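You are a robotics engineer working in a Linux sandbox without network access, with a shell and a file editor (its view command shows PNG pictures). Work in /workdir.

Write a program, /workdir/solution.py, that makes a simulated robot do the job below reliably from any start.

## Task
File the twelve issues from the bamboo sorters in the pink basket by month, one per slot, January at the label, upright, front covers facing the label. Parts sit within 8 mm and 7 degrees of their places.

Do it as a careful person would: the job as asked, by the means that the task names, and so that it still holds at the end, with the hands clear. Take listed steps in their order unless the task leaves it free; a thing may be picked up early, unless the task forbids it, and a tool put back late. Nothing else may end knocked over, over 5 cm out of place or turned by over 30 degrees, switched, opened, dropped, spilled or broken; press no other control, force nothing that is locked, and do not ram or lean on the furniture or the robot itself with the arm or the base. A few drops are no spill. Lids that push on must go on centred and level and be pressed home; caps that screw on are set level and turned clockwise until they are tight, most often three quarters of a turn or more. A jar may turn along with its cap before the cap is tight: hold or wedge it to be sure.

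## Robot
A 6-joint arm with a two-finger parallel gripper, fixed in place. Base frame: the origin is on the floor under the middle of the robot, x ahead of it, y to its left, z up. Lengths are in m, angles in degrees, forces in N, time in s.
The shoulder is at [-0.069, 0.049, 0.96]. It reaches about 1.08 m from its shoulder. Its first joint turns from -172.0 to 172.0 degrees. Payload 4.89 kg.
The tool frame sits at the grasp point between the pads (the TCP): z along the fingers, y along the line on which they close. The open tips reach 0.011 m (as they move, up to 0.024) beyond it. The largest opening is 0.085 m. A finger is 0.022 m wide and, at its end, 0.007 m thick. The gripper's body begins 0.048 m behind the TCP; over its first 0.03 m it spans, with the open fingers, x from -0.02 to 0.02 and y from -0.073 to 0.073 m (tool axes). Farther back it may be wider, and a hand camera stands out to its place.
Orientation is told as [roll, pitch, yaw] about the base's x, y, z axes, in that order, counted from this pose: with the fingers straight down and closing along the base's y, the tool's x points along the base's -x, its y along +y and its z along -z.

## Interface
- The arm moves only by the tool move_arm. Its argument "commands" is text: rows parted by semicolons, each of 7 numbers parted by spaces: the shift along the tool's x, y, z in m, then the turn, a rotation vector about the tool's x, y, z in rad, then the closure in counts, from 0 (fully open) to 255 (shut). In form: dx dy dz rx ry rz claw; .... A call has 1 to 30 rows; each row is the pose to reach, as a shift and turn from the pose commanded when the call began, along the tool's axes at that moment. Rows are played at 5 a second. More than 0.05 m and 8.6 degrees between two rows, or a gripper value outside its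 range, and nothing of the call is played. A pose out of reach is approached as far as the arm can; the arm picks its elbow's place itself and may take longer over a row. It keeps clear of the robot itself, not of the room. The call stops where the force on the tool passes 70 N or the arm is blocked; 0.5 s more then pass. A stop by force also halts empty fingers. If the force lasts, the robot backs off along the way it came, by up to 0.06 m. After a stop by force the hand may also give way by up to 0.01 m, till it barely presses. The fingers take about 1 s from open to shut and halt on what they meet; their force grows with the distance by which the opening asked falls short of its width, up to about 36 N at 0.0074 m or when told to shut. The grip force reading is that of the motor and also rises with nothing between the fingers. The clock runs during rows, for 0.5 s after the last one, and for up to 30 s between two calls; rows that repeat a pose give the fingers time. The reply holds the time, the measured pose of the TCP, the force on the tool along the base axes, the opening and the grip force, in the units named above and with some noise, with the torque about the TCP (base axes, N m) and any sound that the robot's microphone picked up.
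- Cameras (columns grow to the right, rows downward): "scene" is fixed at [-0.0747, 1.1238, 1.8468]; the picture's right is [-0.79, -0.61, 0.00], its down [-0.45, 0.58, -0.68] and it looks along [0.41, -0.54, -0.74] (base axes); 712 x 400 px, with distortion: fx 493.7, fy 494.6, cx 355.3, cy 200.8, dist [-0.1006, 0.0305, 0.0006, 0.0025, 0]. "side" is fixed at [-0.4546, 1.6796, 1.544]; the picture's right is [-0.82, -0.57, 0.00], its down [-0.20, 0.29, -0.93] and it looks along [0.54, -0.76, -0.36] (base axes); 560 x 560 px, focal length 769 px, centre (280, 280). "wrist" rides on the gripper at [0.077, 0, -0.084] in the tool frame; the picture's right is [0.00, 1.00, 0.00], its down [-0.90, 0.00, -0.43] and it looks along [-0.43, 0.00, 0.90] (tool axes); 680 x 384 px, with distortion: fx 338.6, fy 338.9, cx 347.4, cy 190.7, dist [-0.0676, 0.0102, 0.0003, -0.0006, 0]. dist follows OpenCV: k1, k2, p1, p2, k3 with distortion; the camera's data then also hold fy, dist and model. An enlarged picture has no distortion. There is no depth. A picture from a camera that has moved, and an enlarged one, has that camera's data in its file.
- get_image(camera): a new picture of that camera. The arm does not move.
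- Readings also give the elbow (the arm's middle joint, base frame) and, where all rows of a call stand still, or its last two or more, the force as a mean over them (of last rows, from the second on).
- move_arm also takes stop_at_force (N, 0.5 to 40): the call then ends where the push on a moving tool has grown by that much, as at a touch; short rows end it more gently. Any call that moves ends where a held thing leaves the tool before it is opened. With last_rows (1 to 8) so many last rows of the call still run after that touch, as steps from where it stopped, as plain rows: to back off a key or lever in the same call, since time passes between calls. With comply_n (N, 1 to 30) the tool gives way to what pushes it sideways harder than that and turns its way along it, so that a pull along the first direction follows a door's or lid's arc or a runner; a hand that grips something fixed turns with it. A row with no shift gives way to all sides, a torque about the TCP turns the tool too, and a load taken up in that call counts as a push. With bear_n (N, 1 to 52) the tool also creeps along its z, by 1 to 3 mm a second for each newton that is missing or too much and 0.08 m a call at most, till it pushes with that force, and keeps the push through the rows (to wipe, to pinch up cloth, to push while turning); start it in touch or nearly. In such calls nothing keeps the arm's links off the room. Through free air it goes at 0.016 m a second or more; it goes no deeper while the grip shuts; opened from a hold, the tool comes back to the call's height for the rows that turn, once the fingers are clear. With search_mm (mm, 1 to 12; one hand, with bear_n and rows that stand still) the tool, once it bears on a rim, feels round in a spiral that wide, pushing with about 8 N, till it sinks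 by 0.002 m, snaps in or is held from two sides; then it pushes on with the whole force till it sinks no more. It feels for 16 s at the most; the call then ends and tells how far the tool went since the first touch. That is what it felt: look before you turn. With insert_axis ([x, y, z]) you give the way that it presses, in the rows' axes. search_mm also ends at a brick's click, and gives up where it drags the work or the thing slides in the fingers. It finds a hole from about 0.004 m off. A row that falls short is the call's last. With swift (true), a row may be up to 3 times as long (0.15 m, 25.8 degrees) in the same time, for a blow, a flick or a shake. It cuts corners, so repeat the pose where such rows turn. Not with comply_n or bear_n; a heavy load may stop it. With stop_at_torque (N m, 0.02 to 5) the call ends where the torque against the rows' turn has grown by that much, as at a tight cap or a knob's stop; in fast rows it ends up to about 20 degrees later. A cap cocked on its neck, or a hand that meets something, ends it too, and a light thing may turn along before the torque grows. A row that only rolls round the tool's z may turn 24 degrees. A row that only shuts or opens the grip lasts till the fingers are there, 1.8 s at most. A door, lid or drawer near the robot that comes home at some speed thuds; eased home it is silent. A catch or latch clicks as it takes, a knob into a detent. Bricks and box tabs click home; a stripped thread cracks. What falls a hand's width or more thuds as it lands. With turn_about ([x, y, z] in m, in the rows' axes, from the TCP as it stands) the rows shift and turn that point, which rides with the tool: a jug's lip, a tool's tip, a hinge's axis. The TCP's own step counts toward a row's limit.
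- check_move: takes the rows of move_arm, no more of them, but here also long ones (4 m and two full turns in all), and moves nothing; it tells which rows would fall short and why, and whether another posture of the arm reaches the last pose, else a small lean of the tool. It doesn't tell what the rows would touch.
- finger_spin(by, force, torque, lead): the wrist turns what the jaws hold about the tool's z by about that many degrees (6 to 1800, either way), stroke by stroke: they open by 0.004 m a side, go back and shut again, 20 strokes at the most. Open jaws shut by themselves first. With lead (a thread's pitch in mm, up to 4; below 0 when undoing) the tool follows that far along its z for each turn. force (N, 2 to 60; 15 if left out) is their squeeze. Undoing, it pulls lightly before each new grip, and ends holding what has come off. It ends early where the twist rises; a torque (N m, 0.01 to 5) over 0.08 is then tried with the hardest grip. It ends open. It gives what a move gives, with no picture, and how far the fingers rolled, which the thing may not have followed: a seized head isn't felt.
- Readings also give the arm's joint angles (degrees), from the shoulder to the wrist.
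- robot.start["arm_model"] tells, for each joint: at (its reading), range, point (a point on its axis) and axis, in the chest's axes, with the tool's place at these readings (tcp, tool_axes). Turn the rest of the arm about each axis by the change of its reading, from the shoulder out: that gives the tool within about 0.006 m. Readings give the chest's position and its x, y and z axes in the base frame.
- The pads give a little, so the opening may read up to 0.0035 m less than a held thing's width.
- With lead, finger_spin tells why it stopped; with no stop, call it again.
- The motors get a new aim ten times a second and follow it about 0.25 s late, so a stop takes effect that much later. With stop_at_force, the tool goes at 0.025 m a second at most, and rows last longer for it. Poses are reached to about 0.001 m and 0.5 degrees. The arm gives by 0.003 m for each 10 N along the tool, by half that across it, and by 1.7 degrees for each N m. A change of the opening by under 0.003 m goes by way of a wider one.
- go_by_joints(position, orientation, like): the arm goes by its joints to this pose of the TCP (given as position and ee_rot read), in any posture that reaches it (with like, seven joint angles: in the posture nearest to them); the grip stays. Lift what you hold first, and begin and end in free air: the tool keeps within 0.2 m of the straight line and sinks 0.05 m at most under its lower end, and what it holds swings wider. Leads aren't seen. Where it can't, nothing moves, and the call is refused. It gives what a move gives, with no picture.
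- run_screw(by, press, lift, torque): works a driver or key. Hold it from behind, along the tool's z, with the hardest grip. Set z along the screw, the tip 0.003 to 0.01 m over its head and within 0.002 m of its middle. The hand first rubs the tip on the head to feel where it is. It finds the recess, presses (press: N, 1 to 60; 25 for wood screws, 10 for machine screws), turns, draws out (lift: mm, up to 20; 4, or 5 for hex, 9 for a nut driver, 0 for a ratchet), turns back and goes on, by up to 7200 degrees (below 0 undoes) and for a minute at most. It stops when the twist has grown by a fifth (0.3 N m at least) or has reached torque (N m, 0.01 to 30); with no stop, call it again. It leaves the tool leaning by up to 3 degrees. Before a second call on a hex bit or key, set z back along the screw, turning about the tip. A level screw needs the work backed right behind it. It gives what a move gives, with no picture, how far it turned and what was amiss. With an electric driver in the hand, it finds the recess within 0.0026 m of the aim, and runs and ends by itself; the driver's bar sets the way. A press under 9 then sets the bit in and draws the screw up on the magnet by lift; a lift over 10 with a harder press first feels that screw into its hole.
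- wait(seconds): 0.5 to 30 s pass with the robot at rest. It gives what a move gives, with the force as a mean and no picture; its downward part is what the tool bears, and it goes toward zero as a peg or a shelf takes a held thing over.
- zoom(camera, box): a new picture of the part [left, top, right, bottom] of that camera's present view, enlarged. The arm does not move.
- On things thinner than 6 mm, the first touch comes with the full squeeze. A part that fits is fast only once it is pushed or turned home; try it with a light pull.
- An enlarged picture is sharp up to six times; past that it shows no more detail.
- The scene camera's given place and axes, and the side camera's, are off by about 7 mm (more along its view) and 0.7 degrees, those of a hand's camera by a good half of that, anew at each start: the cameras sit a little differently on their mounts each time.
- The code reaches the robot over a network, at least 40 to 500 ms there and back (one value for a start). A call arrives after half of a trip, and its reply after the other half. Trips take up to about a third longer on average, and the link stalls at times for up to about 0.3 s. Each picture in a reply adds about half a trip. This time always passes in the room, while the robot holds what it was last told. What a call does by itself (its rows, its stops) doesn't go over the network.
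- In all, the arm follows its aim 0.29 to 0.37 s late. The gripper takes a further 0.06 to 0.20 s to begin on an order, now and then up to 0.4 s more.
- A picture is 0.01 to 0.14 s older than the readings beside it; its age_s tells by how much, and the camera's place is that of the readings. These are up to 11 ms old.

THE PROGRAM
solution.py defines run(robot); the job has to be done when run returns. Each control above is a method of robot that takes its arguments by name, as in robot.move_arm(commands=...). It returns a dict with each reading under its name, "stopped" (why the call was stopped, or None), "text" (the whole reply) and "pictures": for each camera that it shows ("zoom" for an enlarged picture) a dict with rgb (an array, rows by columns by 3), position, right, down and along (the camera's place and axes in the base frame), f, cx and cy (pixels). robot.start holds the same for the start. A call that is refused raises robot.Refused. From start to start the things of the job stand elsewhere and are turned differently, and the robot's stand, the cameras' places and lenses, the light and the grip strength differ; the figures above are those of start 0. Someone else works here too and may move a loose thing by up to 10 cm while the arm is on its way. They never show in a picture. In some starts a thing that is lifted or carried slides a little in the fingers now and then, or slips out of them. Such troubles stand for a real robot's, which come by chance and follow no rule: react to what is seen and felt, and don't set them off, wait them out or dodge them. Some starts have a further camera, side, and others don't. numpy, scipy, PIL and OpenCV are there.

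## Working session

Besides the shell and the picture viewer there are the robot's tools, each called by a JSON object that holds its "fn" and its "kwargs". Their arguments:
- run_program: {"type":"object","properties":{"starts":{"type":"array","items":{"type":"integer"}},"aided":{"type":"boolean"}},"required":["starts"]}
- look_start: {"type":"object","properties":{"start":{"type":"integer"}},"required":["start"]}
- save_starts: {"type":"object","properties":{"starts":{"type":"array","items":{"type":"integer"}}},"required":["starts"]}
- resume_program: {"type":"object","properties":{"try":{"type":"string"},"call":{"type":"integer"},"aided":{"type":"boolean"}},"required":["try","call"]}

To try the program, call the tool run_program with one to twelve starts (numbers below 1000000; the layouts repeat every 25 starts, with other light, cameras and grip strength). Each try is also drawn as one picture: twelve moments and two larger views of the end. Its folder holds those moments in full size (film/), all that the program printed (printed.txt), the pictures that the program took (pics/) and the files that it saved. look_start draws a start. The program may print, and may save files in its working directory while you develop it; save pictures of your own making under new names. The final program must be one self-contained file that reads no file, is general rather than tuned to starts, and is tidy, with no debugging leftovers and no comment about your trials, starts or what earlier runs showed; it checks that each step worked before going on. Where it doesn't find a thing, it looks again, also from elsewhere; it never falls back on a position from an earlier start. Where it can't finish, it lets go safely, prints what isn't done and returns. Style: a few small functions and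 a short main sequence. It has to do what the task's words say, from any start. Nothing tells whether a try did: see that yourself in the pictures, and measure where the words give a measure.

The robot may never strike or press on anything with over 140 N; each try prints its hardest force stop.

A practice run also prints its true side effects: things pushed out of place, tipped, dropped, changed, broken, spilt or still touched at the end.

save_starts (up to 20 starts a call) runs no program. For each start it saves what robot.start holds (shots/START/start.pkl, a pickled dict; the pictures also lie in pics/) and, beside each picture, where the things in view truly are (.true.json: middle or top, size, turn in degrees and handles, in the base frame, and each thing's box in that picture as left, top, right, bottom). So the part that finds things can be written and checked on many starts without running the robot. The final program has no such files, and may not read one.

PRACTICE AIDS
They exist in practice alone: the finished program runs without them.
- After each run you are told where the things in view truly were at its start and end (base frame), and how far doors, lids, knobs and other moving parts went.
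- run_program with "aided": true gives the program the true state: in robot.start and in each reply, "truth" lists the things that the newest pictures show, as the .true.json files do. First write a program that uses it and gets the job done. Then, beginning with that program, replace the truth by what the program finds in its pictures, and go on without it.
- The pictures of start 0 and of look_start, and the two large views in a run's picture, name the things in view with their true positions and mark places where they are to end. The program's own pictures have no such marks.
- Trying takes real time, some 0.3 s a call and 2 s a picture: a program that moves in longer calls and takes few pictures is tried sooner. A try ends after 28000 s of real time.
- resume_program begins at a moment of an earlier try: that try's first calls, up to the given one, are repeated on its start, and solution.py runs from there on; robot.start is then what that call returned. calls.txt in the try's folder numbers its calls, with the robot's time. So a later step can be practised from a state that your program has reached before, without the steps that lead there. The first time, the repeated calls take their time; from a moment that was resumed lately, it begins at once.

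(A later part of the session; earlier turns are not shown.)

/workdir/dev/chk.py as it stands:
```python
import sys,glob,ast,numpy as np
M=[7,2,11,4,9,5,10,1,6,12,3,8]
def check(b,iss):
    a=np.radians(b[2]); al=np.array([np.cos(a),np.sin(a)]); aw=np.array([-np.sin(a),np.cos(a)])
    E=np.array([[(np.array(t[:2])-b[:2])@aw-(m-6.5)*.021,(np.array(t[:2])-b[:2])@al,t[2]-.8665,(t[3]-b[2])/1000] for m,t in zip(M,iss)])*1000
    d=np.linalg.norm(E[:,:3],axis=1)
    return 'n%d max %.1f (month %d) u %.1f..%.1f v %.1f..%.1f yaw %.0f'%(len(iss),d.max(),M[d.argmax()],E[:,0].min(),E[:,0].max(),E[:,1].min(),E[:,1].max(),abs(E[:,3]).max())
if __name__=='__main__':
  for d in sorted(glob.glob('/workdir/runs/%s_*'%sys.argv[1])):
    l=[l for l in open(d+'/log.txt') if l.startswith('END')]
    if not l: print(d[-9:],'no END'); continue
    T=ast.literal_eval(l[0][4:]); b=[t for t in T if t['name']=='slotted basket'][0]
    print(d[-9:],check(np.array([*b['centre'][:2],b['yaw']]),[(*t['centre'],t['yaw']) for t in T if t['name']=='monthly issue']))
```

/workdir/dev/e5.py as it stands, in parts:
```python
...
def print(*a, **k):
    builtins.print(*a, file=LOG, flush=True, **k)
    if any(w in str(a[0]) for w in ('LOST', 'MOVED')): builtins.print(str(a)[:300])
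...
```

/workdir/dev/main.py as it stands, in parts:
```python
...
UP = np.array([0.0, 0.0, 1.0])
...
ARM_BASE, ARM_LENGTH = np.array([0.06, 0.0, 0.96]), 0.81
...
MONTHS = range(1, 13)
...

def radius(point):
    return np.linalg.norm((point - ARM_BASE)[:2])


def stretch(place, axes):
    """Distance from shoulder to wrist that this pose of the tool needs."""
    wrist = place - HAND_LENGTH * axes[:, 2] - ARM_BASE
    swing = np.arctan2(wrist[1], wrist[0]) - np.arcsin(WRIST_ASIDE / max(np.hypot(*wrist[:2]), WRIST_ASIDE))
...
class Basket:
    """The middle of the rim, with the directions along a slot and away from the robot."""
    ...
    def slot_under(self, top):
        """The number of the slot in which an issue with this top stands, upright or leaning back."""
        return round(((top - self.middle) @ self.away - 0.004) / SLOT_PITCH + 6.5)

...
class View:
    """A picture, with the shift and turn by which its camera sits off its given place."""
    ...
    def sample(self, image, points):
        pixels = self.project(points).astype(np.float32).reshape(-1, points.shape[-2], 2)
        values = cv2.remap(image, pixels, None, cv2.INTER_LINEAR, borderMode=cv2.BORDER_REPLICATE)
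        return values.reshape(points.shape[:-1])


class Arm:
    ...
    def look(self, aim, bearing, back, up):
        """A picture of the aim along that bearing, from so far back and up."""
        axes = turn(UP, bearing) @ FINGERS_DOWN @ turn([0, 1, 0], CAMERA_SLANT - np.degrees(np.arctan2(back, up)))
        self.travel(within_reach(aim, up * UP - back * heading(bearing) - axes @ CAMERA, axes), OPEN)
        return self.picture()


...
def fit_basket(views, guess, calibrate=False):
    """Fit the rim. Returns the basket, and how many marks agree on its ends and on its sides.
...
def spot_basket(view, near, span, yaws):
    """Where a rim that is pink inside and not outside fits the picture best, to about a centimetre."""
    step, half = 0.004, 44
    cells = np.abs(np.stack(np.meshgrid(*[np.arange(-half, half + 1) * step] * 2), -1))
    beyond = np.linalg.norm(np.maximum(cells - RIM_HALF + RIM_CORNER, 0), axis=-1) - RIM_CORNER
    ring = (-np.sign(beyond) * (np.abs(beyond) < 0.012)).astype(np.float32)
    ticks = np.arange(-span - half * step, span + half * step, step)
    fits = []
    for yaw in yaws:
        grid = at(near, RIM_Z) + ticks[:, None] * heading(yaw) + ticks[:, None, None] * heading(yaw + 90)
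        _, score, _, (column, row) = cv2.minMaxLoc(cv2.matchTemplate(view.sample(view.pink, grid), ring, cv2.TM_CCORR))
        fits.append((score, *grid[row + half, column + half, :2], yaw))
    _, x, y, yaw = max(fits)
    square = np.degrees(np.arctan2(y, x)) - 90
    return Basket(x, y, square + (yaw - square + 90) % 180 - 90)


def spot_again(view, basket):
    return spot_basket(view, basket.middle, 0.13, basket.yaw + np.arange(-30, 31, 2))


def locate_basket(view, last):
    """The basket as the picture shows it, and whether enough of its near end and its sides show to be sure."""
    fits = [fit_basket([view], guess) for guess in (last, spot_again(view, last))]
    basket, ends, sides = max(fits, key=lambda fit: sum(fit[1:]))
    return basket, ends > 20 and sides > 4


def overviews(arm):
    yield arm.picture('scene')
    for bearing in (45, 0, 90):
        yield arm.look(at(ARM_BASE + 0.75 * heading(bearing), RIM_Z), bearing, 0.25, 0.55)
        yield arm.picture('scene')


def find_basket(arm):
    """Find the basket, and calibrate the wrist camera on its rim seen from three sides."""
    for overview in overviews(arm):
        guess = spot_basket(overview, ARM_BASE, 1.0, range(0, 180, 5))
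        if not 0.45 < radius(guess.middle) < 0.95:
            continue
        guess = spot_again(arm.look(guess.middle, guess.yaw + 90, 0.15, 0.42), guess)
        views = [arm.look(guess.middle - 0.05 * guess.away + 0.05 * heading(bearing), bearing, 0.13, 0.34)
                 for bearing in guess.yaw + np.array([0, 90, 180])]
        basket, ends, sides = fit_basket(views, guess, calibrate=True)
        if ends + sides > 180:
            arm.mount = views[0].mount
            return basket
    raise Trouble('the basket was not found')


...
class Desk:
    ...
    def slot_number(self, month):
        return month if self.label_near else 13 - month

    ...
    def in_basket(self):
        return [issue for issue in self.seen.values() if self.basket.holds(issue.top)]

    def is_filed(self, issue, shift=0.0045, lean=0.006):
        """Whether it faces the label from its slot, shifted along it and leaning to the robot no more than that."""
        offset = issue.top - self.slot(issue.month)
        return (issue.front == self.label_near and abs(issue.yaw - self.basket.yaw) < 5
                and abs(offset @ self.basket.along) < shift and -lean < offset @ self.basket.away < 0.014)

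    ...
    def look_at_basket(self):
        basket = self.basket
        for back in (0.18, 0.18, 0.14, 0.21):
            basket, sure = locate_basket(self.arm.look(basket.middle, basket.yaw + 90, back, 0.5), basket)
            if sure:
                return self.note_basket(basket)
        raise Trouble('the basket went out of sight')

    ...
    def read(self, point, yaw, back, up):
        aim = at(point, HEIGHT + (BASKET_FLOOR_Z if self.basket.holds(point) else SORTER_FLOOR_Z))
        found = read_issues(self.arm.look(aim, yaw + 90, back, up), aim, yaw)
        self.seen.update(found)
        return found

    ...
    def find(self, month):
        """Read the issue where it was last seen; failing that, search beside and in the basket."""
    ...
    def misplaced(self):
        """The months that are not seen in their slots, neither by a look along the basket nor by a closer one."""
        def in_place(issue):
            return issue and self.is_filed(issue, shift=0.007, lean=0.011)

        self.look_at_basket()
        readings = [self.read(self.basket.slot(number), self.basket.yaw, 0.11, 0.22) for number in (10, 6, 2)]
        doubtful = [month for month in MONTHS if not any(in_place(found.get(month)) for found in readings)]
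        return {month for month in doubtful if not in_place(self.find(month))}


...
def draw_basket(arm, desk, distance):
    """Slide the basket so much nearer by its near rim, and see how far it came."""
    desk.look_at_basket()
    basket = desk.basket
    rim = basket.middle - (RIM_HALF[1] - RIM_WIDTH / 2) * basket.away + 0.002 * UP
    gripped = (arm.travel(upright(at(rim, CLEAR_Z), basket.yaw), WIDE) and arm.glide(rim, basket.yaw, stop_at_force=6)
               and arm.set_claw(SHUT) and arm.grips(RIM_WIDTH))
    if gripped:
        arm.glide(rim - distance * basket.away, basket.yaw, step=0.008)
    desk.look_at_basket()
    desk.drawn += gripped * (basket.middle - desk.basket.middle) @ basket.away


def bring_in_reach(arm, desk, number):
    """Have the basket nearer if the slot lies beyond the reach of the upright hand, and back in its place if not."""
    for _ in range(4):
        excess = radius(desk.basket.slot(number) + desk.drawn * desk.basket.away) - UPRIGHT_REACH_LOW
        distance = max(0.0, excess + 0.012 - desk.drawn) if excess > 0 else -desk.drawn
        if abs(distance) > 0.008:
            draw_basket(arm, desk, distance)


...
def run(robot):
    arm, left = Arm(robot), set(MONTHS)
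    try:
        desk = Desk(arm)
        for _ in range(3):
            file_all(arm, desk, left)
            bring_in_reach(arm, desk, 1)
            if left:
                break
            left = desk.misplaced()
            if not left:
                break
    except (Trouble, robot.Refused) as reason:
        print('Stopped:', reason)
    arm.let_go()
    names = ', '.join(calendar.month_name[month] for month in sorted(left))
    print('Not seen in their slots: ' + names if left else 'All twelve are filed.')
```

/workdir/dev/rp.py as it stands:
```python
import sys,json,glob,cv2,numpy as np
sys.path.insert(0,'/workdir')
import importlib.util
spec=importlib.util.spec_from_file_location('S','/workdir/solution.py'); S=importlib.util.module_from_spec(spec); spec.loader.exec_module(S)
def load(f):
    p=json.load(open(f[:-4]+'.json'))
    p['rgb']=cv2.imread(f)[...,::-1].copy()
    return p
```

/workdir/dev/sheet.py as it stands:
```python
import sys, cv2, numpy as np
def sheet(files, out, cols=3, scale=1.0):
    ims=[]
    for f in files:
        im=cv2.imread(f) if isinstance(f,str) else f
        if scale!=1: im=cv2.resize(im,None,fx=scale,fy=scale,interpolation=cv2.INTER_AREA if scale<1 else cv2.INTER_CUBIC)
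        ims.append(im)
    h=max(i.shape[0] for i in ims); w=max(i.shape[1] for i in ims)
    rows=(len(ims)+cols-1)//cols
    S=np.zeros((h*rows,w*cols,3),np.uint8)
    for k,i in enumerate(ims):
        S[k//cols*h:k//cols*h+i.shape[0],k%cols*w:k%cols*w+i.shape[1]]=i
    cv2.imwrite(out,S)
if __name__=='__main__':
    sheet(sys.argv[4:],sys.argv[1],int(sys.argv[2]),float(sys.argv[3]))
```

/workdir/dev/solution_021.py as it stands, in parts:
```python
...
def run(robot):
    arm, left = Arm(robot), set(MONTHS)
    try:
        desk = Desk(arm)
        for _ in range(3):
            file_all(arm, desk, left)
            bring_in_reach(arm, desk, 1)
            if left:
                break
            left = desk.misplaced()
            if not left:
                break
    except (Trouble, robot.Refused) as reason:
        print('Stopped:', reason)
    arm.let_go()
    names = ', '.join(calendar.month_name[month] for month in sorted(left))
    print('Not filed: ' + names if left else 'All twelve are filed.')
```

View /workdir/view/a.png

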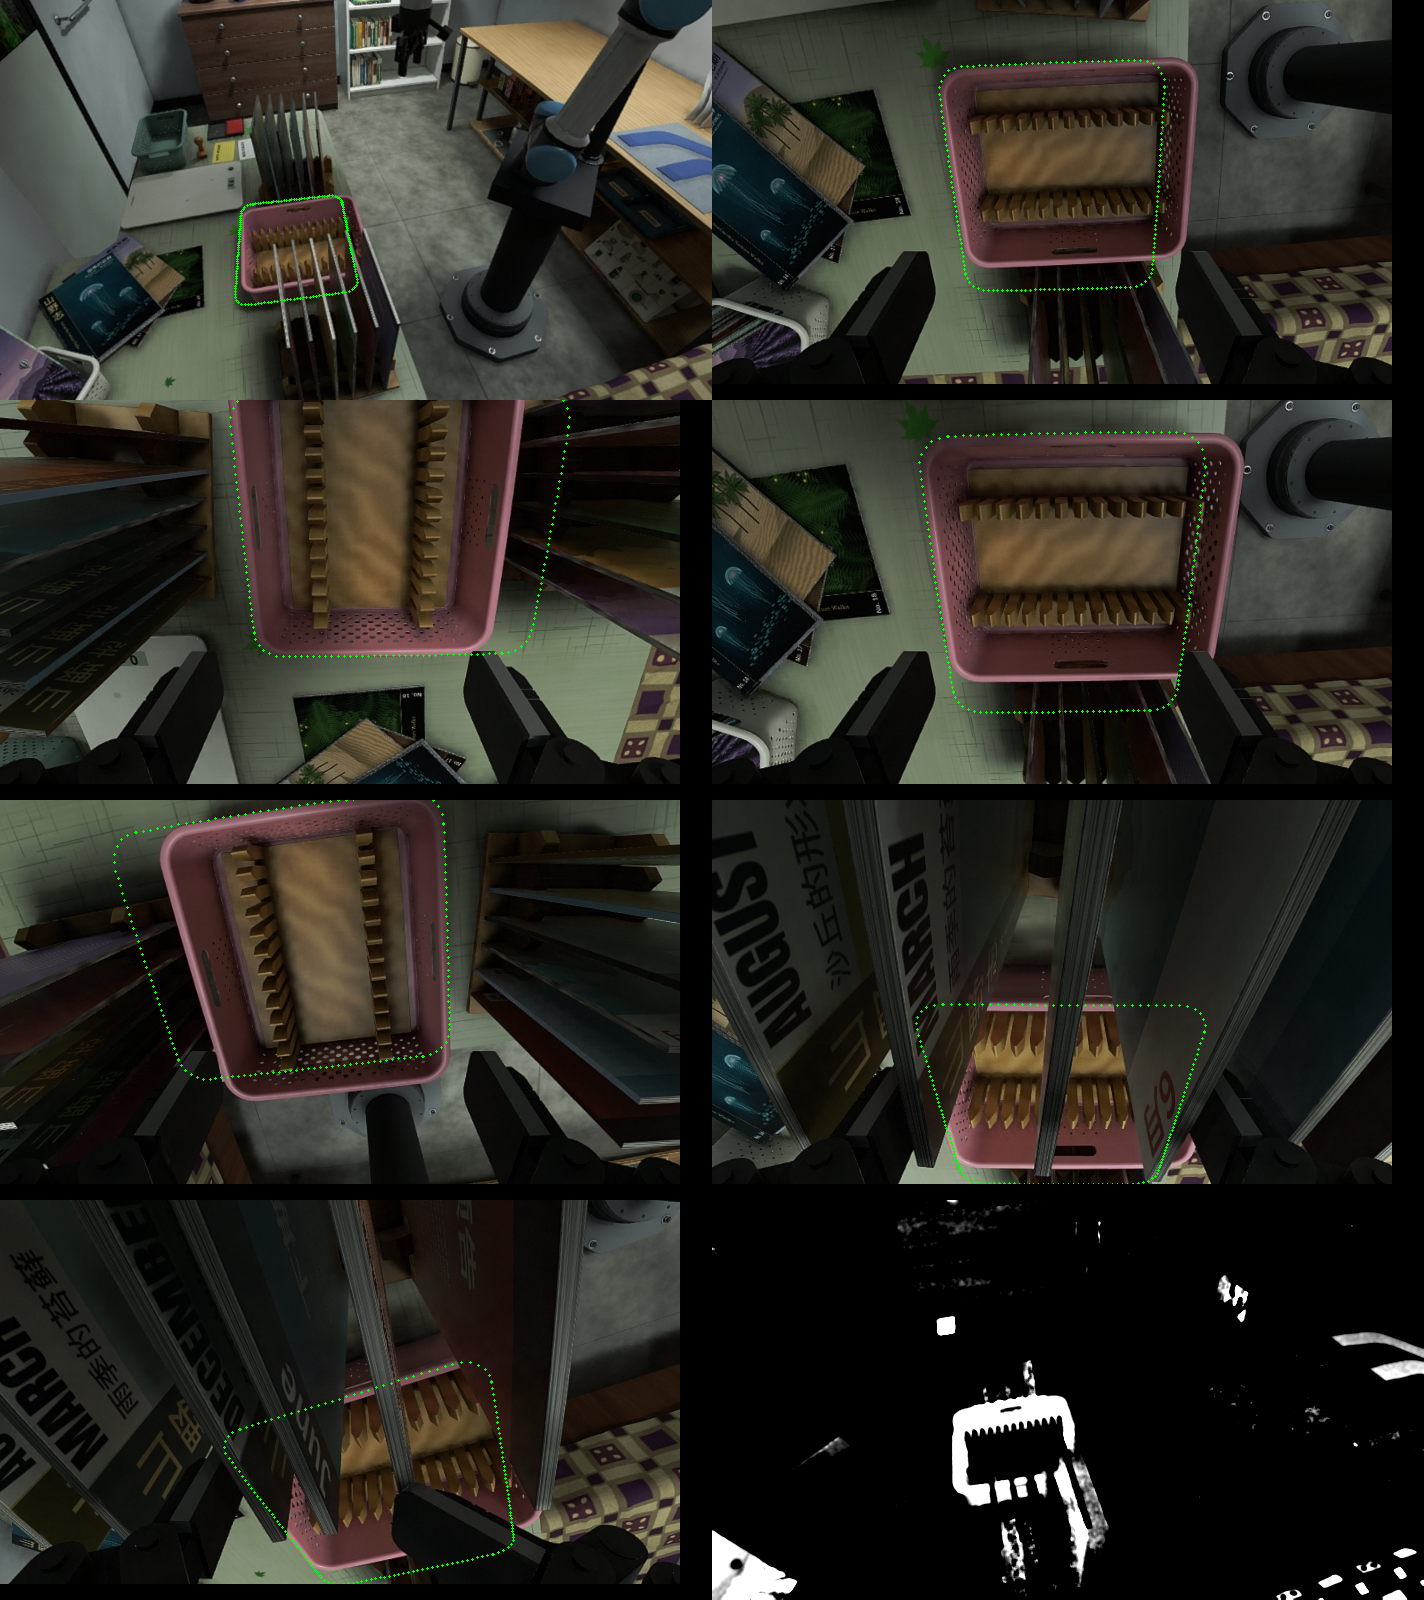

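```bash
cd /workdir && cat > dev/t31.py <<'E'
from rp import *
from sheet import sheet
d='/workdir/runs/022_start343/pics/'
fs=sorted(glob.glob(d+'*wrist.png')); print(len(fs))
# basket track from overview pictures
b=S.Basket(0.586,0.561,-46)
for k,f in enumerate(fs):
    p=load(f)
    if p['position'][2]>1.28 and p['position'][2]<1.36 and k>4:
        bb,sure=S.locate_basket(S.View(p),b)
        print(k,f[-13:-10],np.round(p['position'],2),np.round(bb.middle[:2],3),round(bb.yaw,1),sure)
        if sure: b=bb
E
cd dev && python3 t31.py; cd ..; ls runs/022_start343/pics/*wrist.png | tail -42 | xargs -n1 basename | cut -c1-3 | tr '\n' ' '
```

```text
119
6 027 [0.46 0.44 1.32] [0.58  0.562] -46.1 True
7 038 [0.46 0.44 1.32] [0.642 0.601] -45.7 False
8 042 [0.51 0.47 1.31] [0.641 0.599] -45.8 True
9 046 [0.51 0.47 1.31] [0.641 0.599] -45.8 True
10 059 [0.51 0.47 1.31] [0.574 0.53 ] -46.0 True
11 063 [0.38 0.33 1.32] [0.575 0.532] -46.1 False
12 067 [0.17 0.55 1.33] [0.568 0.537] -46.0 False
13 071 [0.59 0.12 1.33] [0.577 0.527] -46.6 False
17 104 [0.45 0.4  1.32] [0.572 0.529] -46.0 True
22 139 [0.45 0.4  1.32] [0.57  0.532] -46.0 True
27 173 [0.45 0.4  1.32] [0.569 0.531] -46.0 True
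32 207 [0.45 0.4  1.32] [0.572 0.529] -46.0 True
37 239 [0.45 0.4  1.32] [0.572 0.529] -45.9 True
39 246 [0.45 0.4  1.32] [0.572 0.529] -46.0 True
40 256 [0.45 0.41 1.32] [0.641 0.597] -46.1 False
41 259 [0.51 0.47 1.31] [0.638 0.594] -46.1 True
45 288 [0.51 0.47 1.32] [0.639 0.594] -46.2 True
50 320 [0.51 0.46 1.31] [0.638 0.594] -46.1 True
54 343 [0.51 0.46 1.31] [0.639 0.595] -46.2 True
58 368 [0.51 0.47 1.32] [0.639 0.595] -46.1 True
61 385 [0.51 0.46 1.32] [0.639 0.595] -46.1 True
66 416 [0.51 0.46 1.31] [0.639 0.594] -46.2 True
71 448 [0.51 0.47 1.31] [0.639 0.594] -46.2 True
76 479 [0.51 0.47 1.31] [0.639 0.594] -46.2 True
81 510 [0.51 0.47 1.32] [0.64  0.594] -46.3 True
83 516 [0.51 0.46 1.31] [0.639 0.593] -46.3 True
89 535 [0.44 0.4  1.32] [0.643 0.598] -46.5 False
90 538 [0.24 0.61 1.33] [0.64  0.602] -48.2 False
91 542 [0.65 0.18 1.33] [0.643 0.599] -43.3 False
92 545 [0.52 0.47 1.32] [0.639 0.593] -46.6 False
93 548 [0.3  0.67 1.31] [0.642 0.605] -47.7 False
94 551 [0.71 0.25 1.32] [0.646 0.596] -44.9 False
95 554 [0.39 0.34 1.32] [0.643 0.598] -46.5 False
96 557 [0.18 0.56 1.33] [0.642 0.601] -49.2 False
97 561 [0.59 0.13 1.33] [0.642 0.594] -44.9 False
98 564 [0.12 0.71 1.32] [0.634 0.598] -46.4 False
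99 567 [0.75 0.08 1.32] [0.657 0.571] -46.0 False
100 570 [0.51 0.46 1.31] [0.639 0.594] -46.2 True
101 576 [0.51 0.47 1.31] [0.639 0.594] -46.3 True
102 579 [0.51 0.47 1.31] [0.639 0.593] -46.3 True
103 586 [0.51 0.46 1.32] [0.639 0.594] -46.1 True
104 589 [0.51 0.46 1.32] [0.639 0.594] -46.3 True
105 595 [0.51 0.46 1.32] [0.639 0.594] -46.2 True
106 598 [0.51 0.46 1.32] [0.639 0.594] -46.2 True
107 604 [0.51 0.46 1.31] [0.639 0.594] -46.3 True
108 607 [0.44 0.4  1.32] [0.643 0.597] -46.6 False
109 610 [0.24 0.62 1.33] [0.645 0.601] -50.0 False
110 613 [0.65 0.19 1.33] [0.643 0.6  ] -42.8 False
111 617 [0.52 0.47 1.32] [0.64  0.594] -46.5 False
112 620 [0.3  0.67 1.31] [0.633 0.592] -50.1 False
113 623 [0.71 0.25 1.32] [0.645 0.599] -44.1 False
114 626 [0.39 0.34 1.32] [0.643 0.599] -46.3 False
115 629 [0.18 0.56 1.33] [0.64  0.601] -48.9 False
116 632 [0.59 0.13 1.33] [0.642 0.594] -44.7 False
117 635 [0.13 0.71 1.32] [0.632 0.604] -50.1 False
118 639 [0.75 0.08 1.32] [0.657 0.572] -44.5 False
482 485 495 500 510 513 516 519 523 526 529 532 535 538 542 545 548 551 554 557 561 564 567 570 576 579 586 589 595 598 604 607 610 613 617 620 623 626 629 632 635 639 
```

View /workdir/runs/022_start343/film.png

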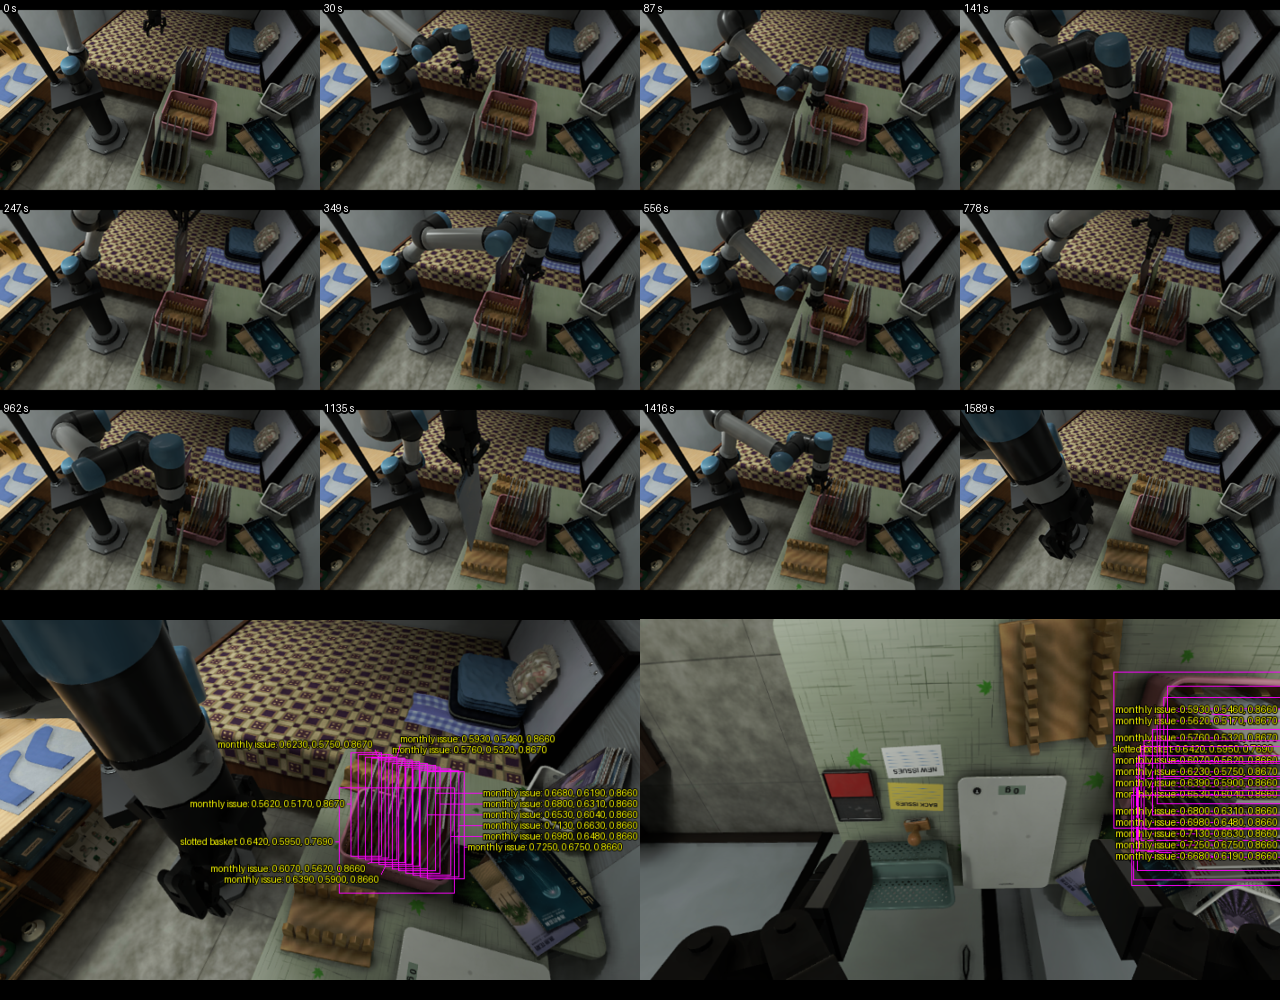

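```bash
cd /workdir && nproc && cat > dev/t32.py <<'E'
from rp import *
import os
from multiprocessing import Pool
def one(d):
    try:
        sc=sorted(glob.glob(d+'/pics/*scene.png')); w=sorted(glob.glob(d+'/pics/*wrist.png'))
        if len(sc)<2 or len(w)<6: return None
        g=S.spot_basket(S.View(load(sc[1])),S.ARM_BASE,1.0,range(0,180,5))
        v=S.View(load(w[1])); V=[S.View(load(f)) for f in w[2:5]]
        g2=S.spot_basket(v,g.middle,0.13,range(0,180,2))
        b,e,s=S.fit_basket(V,g2,calibrate=True)
        # the same with the rim taken a quarter turn wrong
        for x in V: x.mount=np.zeros(6)
        gw=S.spot_basket(v,g.middle,0.13,g2.yaw+90+np.arange(-30,31,2))
        bw,ew,sw=S.fit_basket(V,gw,calibrate=True)
        return '%s scene %3.0f mm %4.0f deg | wrist %2.0f mm %3.0f deg | ends %3.0f sides %3.0f | wrong %3.0f %3.0f'%(d[-12:],1000*np.linalg.norm(g.middle-b.middle),g.yaw-b.yaw,1000*np.linalg.norm(g2.middle-b.middle),g2.yaw-b.yaw,e,s,ew,sw),np.linalg.norm(g.middle-b.middle),abs(g.yaw-b.yaw),np.linalg.norm(g2.middle-b.middle),abs(g2.yaw-b.yaw),e,s,e+s,ew+sw
    except Exception as x: return None
if __name__=='__main__':
    ds=[d for d in sorted(glob.glob('/workdir/runs/0*')) if int(d.split('/')[-1][:3])>=15]
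    R=[r for r in Pool(4).map(one,ds) if r]
    A=np.array([r[1:] for r in R]); print(len(R)); np.set_printoptions(precision=3,suppress=True,linewidth=150)
    for q in (0,5,50,95,100): print(q,np.percentile(A,q,axis=0))
    for r in sorted(R,key=lambda r:r[7])[:6]: print(r[0])
    for r in sorted(R,key=lambda r:-r[8])[:4]: print(r[0])
    for r in sorted(R,key=lambda r:-r[2])[:4]: print(r[0])
E
cd dev && OMP_NUM_THREADS=1 python3 t32.py
```

```text
2
71
0 [  0.002   0.079   0.      0.001 123.616  84.    280.    141.   ]
5 [  0.006   0.358   0.001   0.023 194.    111.451 309.    149.5  ]
50 [  0.014   1.515   0.004   0.307 197.415 140.384 338.    164.   ]
95 [  0.042   3.414   0.008   1.199 200.458 176.942 369.5   191.   ]
100 [  0.052  87.661   0.009   1.52  203.799 199.384 389.    203.   ]
019_start182 scene   7 mm   -1 deg | wrist  2 mm   0 deg | ends 196 sides  84 | wrong  48  96
016_start132 scene  21 mm   -1 deg | wrist  6 mm   0 deg | ends 198 sides  86 | wrong  44  97
019_start184 scene  15 mm    2 deg | wrist  4 mm   1 deg | ends 197 sides 107 | wrong  63  95
/021_start16 scene  10 mm   -1 deg | wrist  1 mm  -0 deg | ends 196 sides 112 | wrong  75  96
/021_start23 scene   8 mm   -2 deg | wrist  3 mm   1 deg | ends 199 sides 111 | wrong  69  98
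015_start108 scene  21 mm   -2 deg | wrist  1 mm   1 deg | ends 196 sides 115 | wrong  69  99
019_start180 scene  45 mm    1 deg | wrist  5 mm  -1 deg | ends 199 sides 168 | wrong 106  97
017_start161 scene  19 mm    2 deg | wrist  3 mm   0 deg | ends 195 sides 173 | wrong  98 102
018_start158 scene  11 mm   -2 deg | wrist  4 mm  -1 deg | ends 198 sides 170 | wrong  99  98
015_start110 scene  12 mm   -4 deg | wrist  5 mm   0 deg | ends 202 sides 161 | wrong  98  95
015_start109 scene  29 mm  -88 deg | wrist  5 mm   1 deg | ends 124 sides 199 | wrong  82  67
022_start338 scene  29 mm   87 deg | wrist  1 mm   1 deg | ends 150 sides 194 | wrong 105  84
022_start345 scene  36 mm    5 deg | wrist  5 mm   1 deg | ends 194 sides 156 | wrong  75  96
015_start110 scene  12 mm   -4 deg | wrist  5 mm   0 deg | ends 202 sides 161 | wrong  98  95
```

```bash
cd /workdir && head -c 600 runs/016_start127/log.txt; echo; python3 - <<'E'
import glob,ast,numpy as np
for d in sorted(glob.glob('runs/01[1-9]_*')):
    try: L=open(d+'/log.txt').read().split('\n')
    except: continue
    e=[l for l in L if l.startswith('END')]
    try:
        import json
        t=json.load(open(d+'/pics/000_scene.true.json'))
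    except Exception as x: t=None
    m=[l[:140] for l in L if 'MOVED' in l.upper() or 'JUMP' in l.upper()]
    if m: print(d,m[:3])
E
cat dev/build.py; sed -n 1,200p dev/shim.py | head -120
```

```text
calibrated 340 err u -0.9 v 0.4 yaw 0.5 [ 1.3 -4.4  4.6 -0.1 -1.1 -0.3]
label near True
   read 21 0.22 
   read 24 0.22 7f:0.88 11b:0.86 5f:0.84 2f:0.84 9f:0.82 4b:0.78
   read 27 0.22 6b:0.85 8f:0.84 12f:0.82 1f:0.82 10f:0.81 3f:0.80
   read 30 0.125 3f:0.87 6b:0.87 8f:0.87 12f:0.85 1f:0.83
month 12 t70 f 0.85 | vs centre u 2.8 v 0.3 yaw 0.6 z 0.870
   basket 39 glance [(34, 33), (34, 34)] err u -0.9 v 0.4 yaw 0.5
   basket 44 glance [(31, 35), (31, 35)] err u -0.9 v 0.4 yaw 0.5
   basket 54  [(32, 76), (32, 76)] err u -1.3 v 0.3 yaw 0.4
   read 57 0.125 12f:0.78
month 12 t131 f 0.78 IN u 8.
import sys
s=open('/workdir/dev/main.py').read(); b=open('/workdir/dev/blob.txt').read()
s=s.replace('@BLOB@','\n'.join("    '%s'"%b[k:k+110] for k in range(0,len(b),110)))
open('/workdir/dev/sol.py','w').write(s)
for f in sys.argv[1:]: s+=open('/workdir/dev/%s.py'%f).read()
open('/workdir/solution.py','w').write(s)


# ================= development shim: logs only, the job never uses the truth
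import pickle as _pk, time as _tm, traceback as _tb
_LOG = open('log.txt', 'w'); _S = []; _T = {}
_MONTHS = [7, 2, 11, 4, 9, 5, 10, 1, 6, 12, 3, 8]
def _log(*a): print(*a, file=_LOG, flush=True)
_CAP = 1900
def _who(): return '<'.join([f.name for f in _tb.extract_stack()[::-1] if f.name not in ('_who', '_fault', '_mv2', 'move_arm', 'play', 'glide', 'g', 'carry', '<genexpr>', '<lambda>')][:2])
def _fault(s, k): return None
class _Robot:
    def __init__(s, r): s.r, s.start, s.Refused, s.n, s.t = r, r.start, r.Refused, 0, 0
    def move_arm(s, **k):
        if s.t > _CAP: raise KeyboardInterrupt
        fake = _fault(s, k)
        o = s.r.move_arm(**k); s.n += 1; s.t = o['time']; s.last = o
        if fake:
            p = ' '.join(['0'] * 6); o = s.r.move_arm(commands=p + ' 255'); s.n += 1; o['stopped'] = 'FAKE ' + fake
        if o['stopped']: _log('   STOP', s.n, s.t, _who(), o['stopped'].replace('stopped in ', '').replace('the force on the tool changed by as much as was asked', 'FORCE').replace('the held thing left the tool', 'SLIP').split(';')[0], o['position'], o['contact_force'], o['finger_gap'])
        x = [l for l in o['text'].split('\n') if 'sound' in l or 'heard' in l or 'thud' in l or 'short' in l]
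        if x: _log('   NOTE', s.n, x)
        if np.linalg.norm(o['contact_force']) > 7: _log('   FORCE', s.n, _who(), o['position'], o['contact_force'], o['wrist_torque'])
        return o
    def get_image(s, **k):
        o = s.r.get_image(**k); s.n += 1; o['tag'] = '%d' % s.n; _S.append(o); _T['t'] = o.get('truth', []); return o
def _wrap(owner, name, after):
    f = owner[name] if isinstance(owner, dict) else getattr(owner, name)
    def g(*a, **k):
        r = f(*a, **k); after(r, *a, **k); return r
    owner.__setitem__(name, g) if isinstance(owner, dict) else setattr(owner, name, g)
def _berr(b):
    t = [t for t in _T['t'] if t['name'] == 'slotted basket']
    if not t: return b.middle.round(4), round(b.yaw, 1)
    e = (b.middle - t[0]['centre']) * 1000
    return 'err u %.1f v %.1f yaw %.1f' % (e @ b.away, e @ b.along, b.yaw - t[0]['yaw'])
def _fit(r, views, guess, calibrate=False):
    _S[-1].setdefault('fits', []).append((r[1] + r[2], r[0].middle, r[0].yaw, r[1], r[2]))
    if calibrate: _log('calibrated', round(r[1] + r[2]), _berr(r[0]), (views[0].mount * 1000).round(1))
def _track(r, desk, kind=''):
    _S[-1]['mount'] = desk.arm.mount; _log('   basket', _S[-1]['tag'], kind, [(int(f[3]), int(f[4])) for f in _S[-1]['fits']], _berr(desk.basket))
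def _read(r, desk, point, yaw, back, up):
    _S[-1].update(mount=desk.arm.mount, read=(point, yaw, back, up), basket=(*desk.basket.middle[:2], desk.basket.yaw))
    _log('   read', _S[-1]['tag'], back, ' '.join('%d%s:%.2f' % (m, 'f' if i.front else 'b', i.score) for m, i in r.items()))
def _find(r, desk, month):
    if not r: return _log('MISSING', month, [t for t in _T['t'] if t['name'] == 'monthly issue' and (t['tilt'] > 3 or not 0.862 < t['centre'][2] < 0.874)])
    b = desk.basket; d = (r.top - desk.slot(month)) * 1000
    s = 'month %d t%.0f %s %.2f' % (month, desk.arm.robot.t, 'f' if r.front else 'b', r.score)
    if b.holds(r.top): s += ' IN u %.1f v %.1f yaw %.1f %s' % (d @ b.away, d @ b.along, r.yaw - b.yaw, 'ok' if desk.is_filed(r) else 'OFF')
    ts = [t for t in _T['t'] if t['name'] == 'monthly issue']
    if ts:
        t = min(ts, key=lambda t: np.linalg.norm((r.top - t['centre'])[:2])); e = (r.top - t['centre']) * 1000
        s += ' | vs centre u %.1f v %.1f yaw %.1f z %.3f' % (e @ heading(r.yaw + 90), e @ heading(r.yaw), (r.yaw - t['yaw'] + 90) % 180 - 90, t['centre'][2])
    _log(s)
def _pick(r, arm, desk, issue, nudge):
    if abs(desk.sidestep(issue)) > 1e-4: _log('   sidestep %.4f nudge %.3f' % (desk.sidestep(issue), nudge))
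    if not r: _log('   PICK FAILED', arm.robot.n, arm.place.round(3), arm.reply['finger_gap'])
def _put(r, arm, desk, issue):
    if not r: _log('   PUT FAILED', arm.robot.n, arm.foot().round(3), arm.reply['finger_gap'])
_wrap(globals(), 'fit_basket', _fit); _wrap(Desk, 'look_at_basket', _track); _wrap(Desk, 'glance_at_basket', lambda r, d: _track(r, d, 'glance')); _wrap(Desk, 'read', _read); _wrap(Desk, 'find', _find)
_wrap(globals(), 'grasp', _pick); _wrap(globals(), 'put_in_slot', _put)
_wrap(globals(), 'label_is_near', lambda r, *a: _log('label near', r))
_wrap(globals(), 'draw_basket', lambda r, arm, desk, w: _log('   drawn %.4f wanted %.4f' % (desk.drawn, w)))
_run = run
def run(robot):
    try:
        try: _run(_Robot(robot))
        except KeyboardInterrupt: _log('TIME CAP')
        T = robot.get_image(camera='scene').get('truth')
        _log('END', T)
    finally:
        for o in _S:
            for p in o['pictures'].values(): p['rgb'] = cv2.imencode('.jpg', p['rgb'], [1, 96])[1]
        _pk.dump(_S, open('shots.pkl', 'wb'))
```

```bash
cd /workdir && cat > dev/t33.py <<'E'
import glob,pickle,numpy as np
for d in sorted(glob.glob('/workdir/runs/01[1-9]_*')):
    try: Sh=pickle.load(open(d+'/shots.pkl','rb'))
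    except Exception as x: continue
    last={}; out=[]
    for o in Sh:
        for t in o.get('truth') or []:
            if t['name']=='slotted basket':
                c=np.array(t['centre'][:2])
                if 'b' in last and np.linalg.norm(c-last['b'])>0.012:
                    out.append('call %s: r %.3f->%.3f d %.0f'%(o['tag'],np.hypot(*(last['b']-[.06,0])),np.hypot(*(c-[.06,0])),1000*np.linalg.norm(c-last['b'])))
                last['b']=c
    L=open(d+'/log.txt').read()
    if len(out)>L.count('drawn'): print(d[-12:],out,L.count('drawn'))
E
python3 dev/t33.py
```

```text
(no output)
```

```bash
cd /workdir && sed -i 's/if len(out)>L.count(.drawn.): print/if out or L.count("drawn"): print/' dev/t33.py && python3 dev/t33.py; grep -c . runs/0{11,12,15,16}*/log.txt | wc -l; sed -n 20,50p runs/022_start343/calls.txt | tr '\n' ';'
```

```text
/011_start51 ['call 28: r 0.762->0.785 d 30', 'call 40: r 0.785->0.740 d 45', 'call 126: r 0.740->0.761 d 21'] 4
/011_start54 ['call 30: r 0.802->0.739 d 63', 'call 220: r 0.739->0.799 d 60'] 3
/011_start58 ['call 29: r 0.787->0.842 d 56', 'call 41: r 0.842->0.738 d 105'] 3
/011_start60 ['call 30: r 0.754->0.740 d 14'] 2
015_start101 ['call 30: r 0.763->0.740 d 23', 'call 80: r 0.740->0.761 d 21'] 2
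015_start104 ['call 30: r 0.802->0.737 d 64', 'call 138: r 0.737->0.797 d 59'] 2
015_start108 ['call 29: r 0.787->0.870 d 86', 'call 41: r 0.870->0.738 d 132', 'call 236: r 0.738->0.866 d 128'] 3
015_start110 ['call 30: r 0.754->0.738 d 16'] 2
016_start126 ['call 30: r 0.763->0.740 d 24', 'call 81: r 0.740->0.759 d 20'] 2
016_start129 ['call 30: r 0.802->0.740 d 62', 'call 141: r 0.740->0.798 d 58'] 2
016_start133 ['call 30: r 0.787->0.739 d 48', 'call 111: r 0.739->0.788 d 49'] 2
016_start135 ['call 31: r 0.754->0.738 d 16'] 2
017_start151 ['call 30: r 0.763->0.740 d 23', 'call 81: r 0.740->0.760 d 21'] 2
018_start154 ['call 30: r 0.802->0.739 d 63', 'call 141: r 0.739->0.798 d 59'] 2
018_start158 ['call 30: r 0.787->0.738 d 49', 'call 136: r 0.738->0.783 d 45'] 2
018_start160 ['call 30: r 0.754->0.739 d 15'] 2
44
20 37.1 s move_arm;21 37.5 s get_image;22 41.8 s move_arm;23 52.2 s move_arm;24 54.3 s move_arm;25 56.0 s move_arm;26 59.5 s move_arm;27 63.2 s move_arm;28 64.5 s move_arm;29 65.0 s get_image;30 67.2 s move_arm;31 68.4 s move_arm;32 68.8 s get_image;33 70.8 s move_arm;34 72.0 s move_arm;35 72.5 s get_image;36 76.6 s move_arm;37 87.0 s move_arm;38 88.9 s move_arm;39 92.6 s move_arm;40 94.0 s move_arm;41 97.5 s move_arm;42 101.0 s move_arm;43 102.3 s move_arm;44 102.8 s get_image;45 105.5 s move_arm;46 106.8 s move_arm;47 107.2 s get_image;48 117.2 s move_arm;49 118.6 s move_arm;50 119.0 s get_image;
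```

```bash
cd /workdir && python3 - <<'E'
s=open('dev/main.py').read()
def rep(a,b):
    global s
    assert s.count(a)==1,a
    s=s.replace(a,b)
rep('''def radius(point):
    return np.linalg.norm((point - ARM_BASE)[:2])
''','''def radius(point):
    return np.linalg.norm((point - ARM_BASE)[:2])


def bearing_of(point):
    return np.degrees(np.arctan2(point[1], point[0]))
''')
rep('''    _, x, y, yaw = max(fits)
    square = np.degrees(np.arctan2(y, x)) - 90
    return Basket(x, y, square + (yaw - square + 90) % 180 - 90)


def spot_again(view, basket):
    return spot_basket(view, basket.middle, 0.13, basket.yaw + np.arange(-30, 31, 2))
''','''    _, x, y, yaw = max(fits)
    square = bearing_of((x, y)) - 90
    return Basket(x, y, square + (yaw - square + 90) % 180 - 90)
''')
rep('''    fits = [fit_basket([view], guess) for guess in (last, spot_again(view, last))]
''','''    spotted = spot_basket(view, last.middle, 0.13, last.yaw + np.arange(-30, 31, 2))
    fits = [fit_basket([view], guess) for guess in (last, spotted)]
''')
rep('''    """Find the basket, and calibrate the wrist camera on its rim seen from three sides."""
    for overview in overviews(arm):
        guess = spot_basket(overview, ARM_BASE, 1.0, range(0, 180, 5))
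        if not 0.45 < radius(guess.middle) < 0.95:
            continue
        guess = spot_again(arm.look(guess.middle, guess.yaw + 90, 0.15, 0.42), guess)
''','''    """Find the basket, and calibrate the wrist camera on its rim seen from three sides.

    The rim is nearly square, so its direction is taken from a close look and must fit on all four edges.
    """
    for overview in overviews(arm):
        place = spot_basket(overview, ARM_BASE, 1.0, range(0, 180, 5)).middle
        if not 0.45 < radius(place) < 0.95:
            continue
        guess = spot_basket(arm.look(place, bearing_of(place), 0.15, 0.42), place, 0.13, range(0, 180, 2))
''')
rep('if ends + sides > 180:','if ends + sides > 240:')
rep('''        """The months that are not seen in their slots, neither by a look along the basket nor by a closer one."""
''','''        """The months that are found out of their slots by a look along the basket and a closer one."""
''')
rep('''        doubtful = [month for month in MONTHS if not any(in_place(found.get(month)) for found in readings)]
        return {month for month in doubtful if not in_place(self.find(month))}
''','''        doubtful = {month: self.find(month) for month in MONTHS
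                    if not any(in_place(found.get(month)) for found in readings)}
        for month in (month for month, issue in doubtful.items() if not issue):
            print(calendar.month_name[month], 'stood in its slot when filed, but cannot be read at the last look.')
        return {month for month, issue in doubtful.items() if issue and not in_place(issue)}
''')
rep('''    def is_filed(self, issue''','''    def near_rim_is_free(self):
        return all(self.basket.slot_under(issue.top) > 3 for issue in self.in_basket())

    def is_filed(self, issue''')
rep('''        if abs(distance) > 0.008:
''','''        if abs(distance) > 0.008 and desk.near_rim_is_free():
''')
rep('''        desk.look_at_basket()
    return False


def file_all''','''        desk.look_at_basket()
        if refused:
            bring_in_reach(arm, desk, desk.slot_number(month))
    return False


def file_all''')
rep("print('Not seen in their slots: ' + names","print('Not filed: ' + names")
open('dev/main.py','w').write(s)
E
grep -n spot_again dev/main.py; python3 dev/build.py && python3 -m pyflakes solution.py 2>/dev/null; awk 'length>120' solution.py | wc -l; diff dev/solution_021.py solution.py | grep -c '^[<>]'
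```

```text
0
42
```

```bash
cd /workdir && cat > /tmp/r22.txt <<'E'
24 579 605 -44|589 613 513 536 648 673 545 568 618 643 559 583 633 658 498 521 572 595 661 689 526 549 604 627
337 523 576 -46|533 585 458 512 594 643 488 540 563 615 502 556 578 629 441 494 519 570 609 657 472 528 547 599
339 476 568 -48|487 577 408 507 549 632 440 533 519 604 455 548 534 618 390 490 471 561 561 645 425 520 503 591
340 453 544 -45|462 555 388 479 520 616 417 510 493 584 432 524 506 599 372 461 445 541 535 629 402 495 477 570
341 502 537 -44|513 545 439 471 572 605 469 500 542 575 484 515 557 590 424 455 499 529 584 622 454 485 528 560
342 509 598 -46|520 607 444 534 580 665 474 564 548 633 486 581 566 650 429 519 504 591 594 680 459 549 535 621
343 642 595 -46|653 604 576 532 713 663 607 562 680 631 623 575 698 648 562 517 639 590 725 675 593 546 668 619
344 494 589 -49|502 596 422 523 566 654 456 556 533 624 472 570 548 639 405 512 487 581 582 668 441 543 517 610
345 479 646 -45|488 656 414 580 547 716 443 612 519 684 460 625 533 700 397 565 472 641 560 727 427 594 503 671
346 480 557 -41|489 567 418 486 543 632 448 520 516 600 459 538 529 616 403 470 475 551 558 648 434 504 502 584
347 496 584 -42|506 593 435 515 559 658 461 550 534 625 477 562 549 640 419 496 489 581 574 669 450 531 519 609
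E
python3 dev/e21.py /tmp/r22.txt; cat > dev/t34.py <<'E'
from rp import *
from multiprocessing import Pool
def one(d):
    try:
        sc=sorted(glob.glob(d+'/pics/*scene.png')); w=sorted(glob.glob(d+'/pics/*wrist.png'))
        if len(sc)!=2 and len(sc)!=3 or len(w)<6 or d.endswith(('338','109')): return None
        g=S.spot_basket(S.View(load(sc[1])),S.ARM_BASE,1.0,range(0,180,5))
        v=S.View(load(w[1])); V=[S.View(load(f)) for f in w[2:5]]
        g2=S.spot_basket(v,g.middle,0.13,range(0,180,2))
        basket,e,s=S.fit_basket(V,g2,calibrate=True)
        view=S.View(load(w[5]),V[0].mount); UP=S.UP
        wall = basket.middle - 0.14 * basket.away - 0.047 * UP
        sides, rows = np.arange(-0.09, 0.09, 0.002), np.arange(-0.01, 0.01, 0.002)
        pink = view.sample(view.pink, wall + sides[:, None] * basket.along + rows[:, None, None] * UP).mean(0)
        middle, flanks = pink[np.abs(sides) < 0.035].mean(), pink[np.abs(sides) > 0.065].mean()
        return d[-12:],round(float(middle),2),round(float(flanks),2)
    except Exception as x: print(x); return None
if __name__=='__main__':
    ds=[d for d in sorted(glob.glob('/workdir/runs/0*')) if int(d.split('/')[-1][:3])>=15]
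    R=[r for r in Pool(2).map(one,ds) if r]
    print(len(R),sorted(R,key=lambda r:-r[1])[:5],sorted(R,key=lambda r:r[2])[:5])
E
cd dev && OMP_NUM_THREADS=1 python3 t34.py
```

```text
24 n12 max 3.7 (month 3) u -3.6..2.3 v 0.1..2.7 yaw 0
337 n12 max 3.8 (month 6) u -0.4..3.5 v -0.9..2.0 yaw 0
339 n12 max 4.1 (month 9) u -0.8..4.0 v -0.3..2.0 yaw 0
340 n12 max 5.2 (month 11) u -0.5..4.1 v -3.5..1.4 yaw 0
341 n12 max 4.4 (month 11) u 2.3..3.3 v -0.1..3.4 yaw 0
342 n12 max 4.9 (month 5) u -0.1..3.7 v -3.7..2.2 yaw 0
343 n12 max 5.1 (month 6) u -0.2..4.9 v -0.6..1.5 yaw 0
344 n12 max 4.1 (month 2) u -3.1..3.3 v -2.3..2.6 yaw 0
345 n12 max 3.5 (month 5) u -0.9..3.2 v -1.4..1.4 yaw 0
346 n12 max 4.8 (month 5) u -0.7..4.4 v -3.4..0.2 yaw 0
347 n12 max 5.0 (month 4) u -1.4..3.8 v -3.3..1.9 yaw 0
69 [('015_start105', 0.01, 1.0), ('015_start110', 0.01, 1.0), ('015_start100', 0.0, 1.0), ('015_start101', 0.0, 1.0), ('015_start102', 0.0, 1.0)] [('019_start178', 0.0, 0.73), ('020_start201', 0.0, 0.94), ('016_start126', 0.0, 0.96), ('017_start153', 0.0, 0.97), ('018_start153', 0.0, 0.97)]
```

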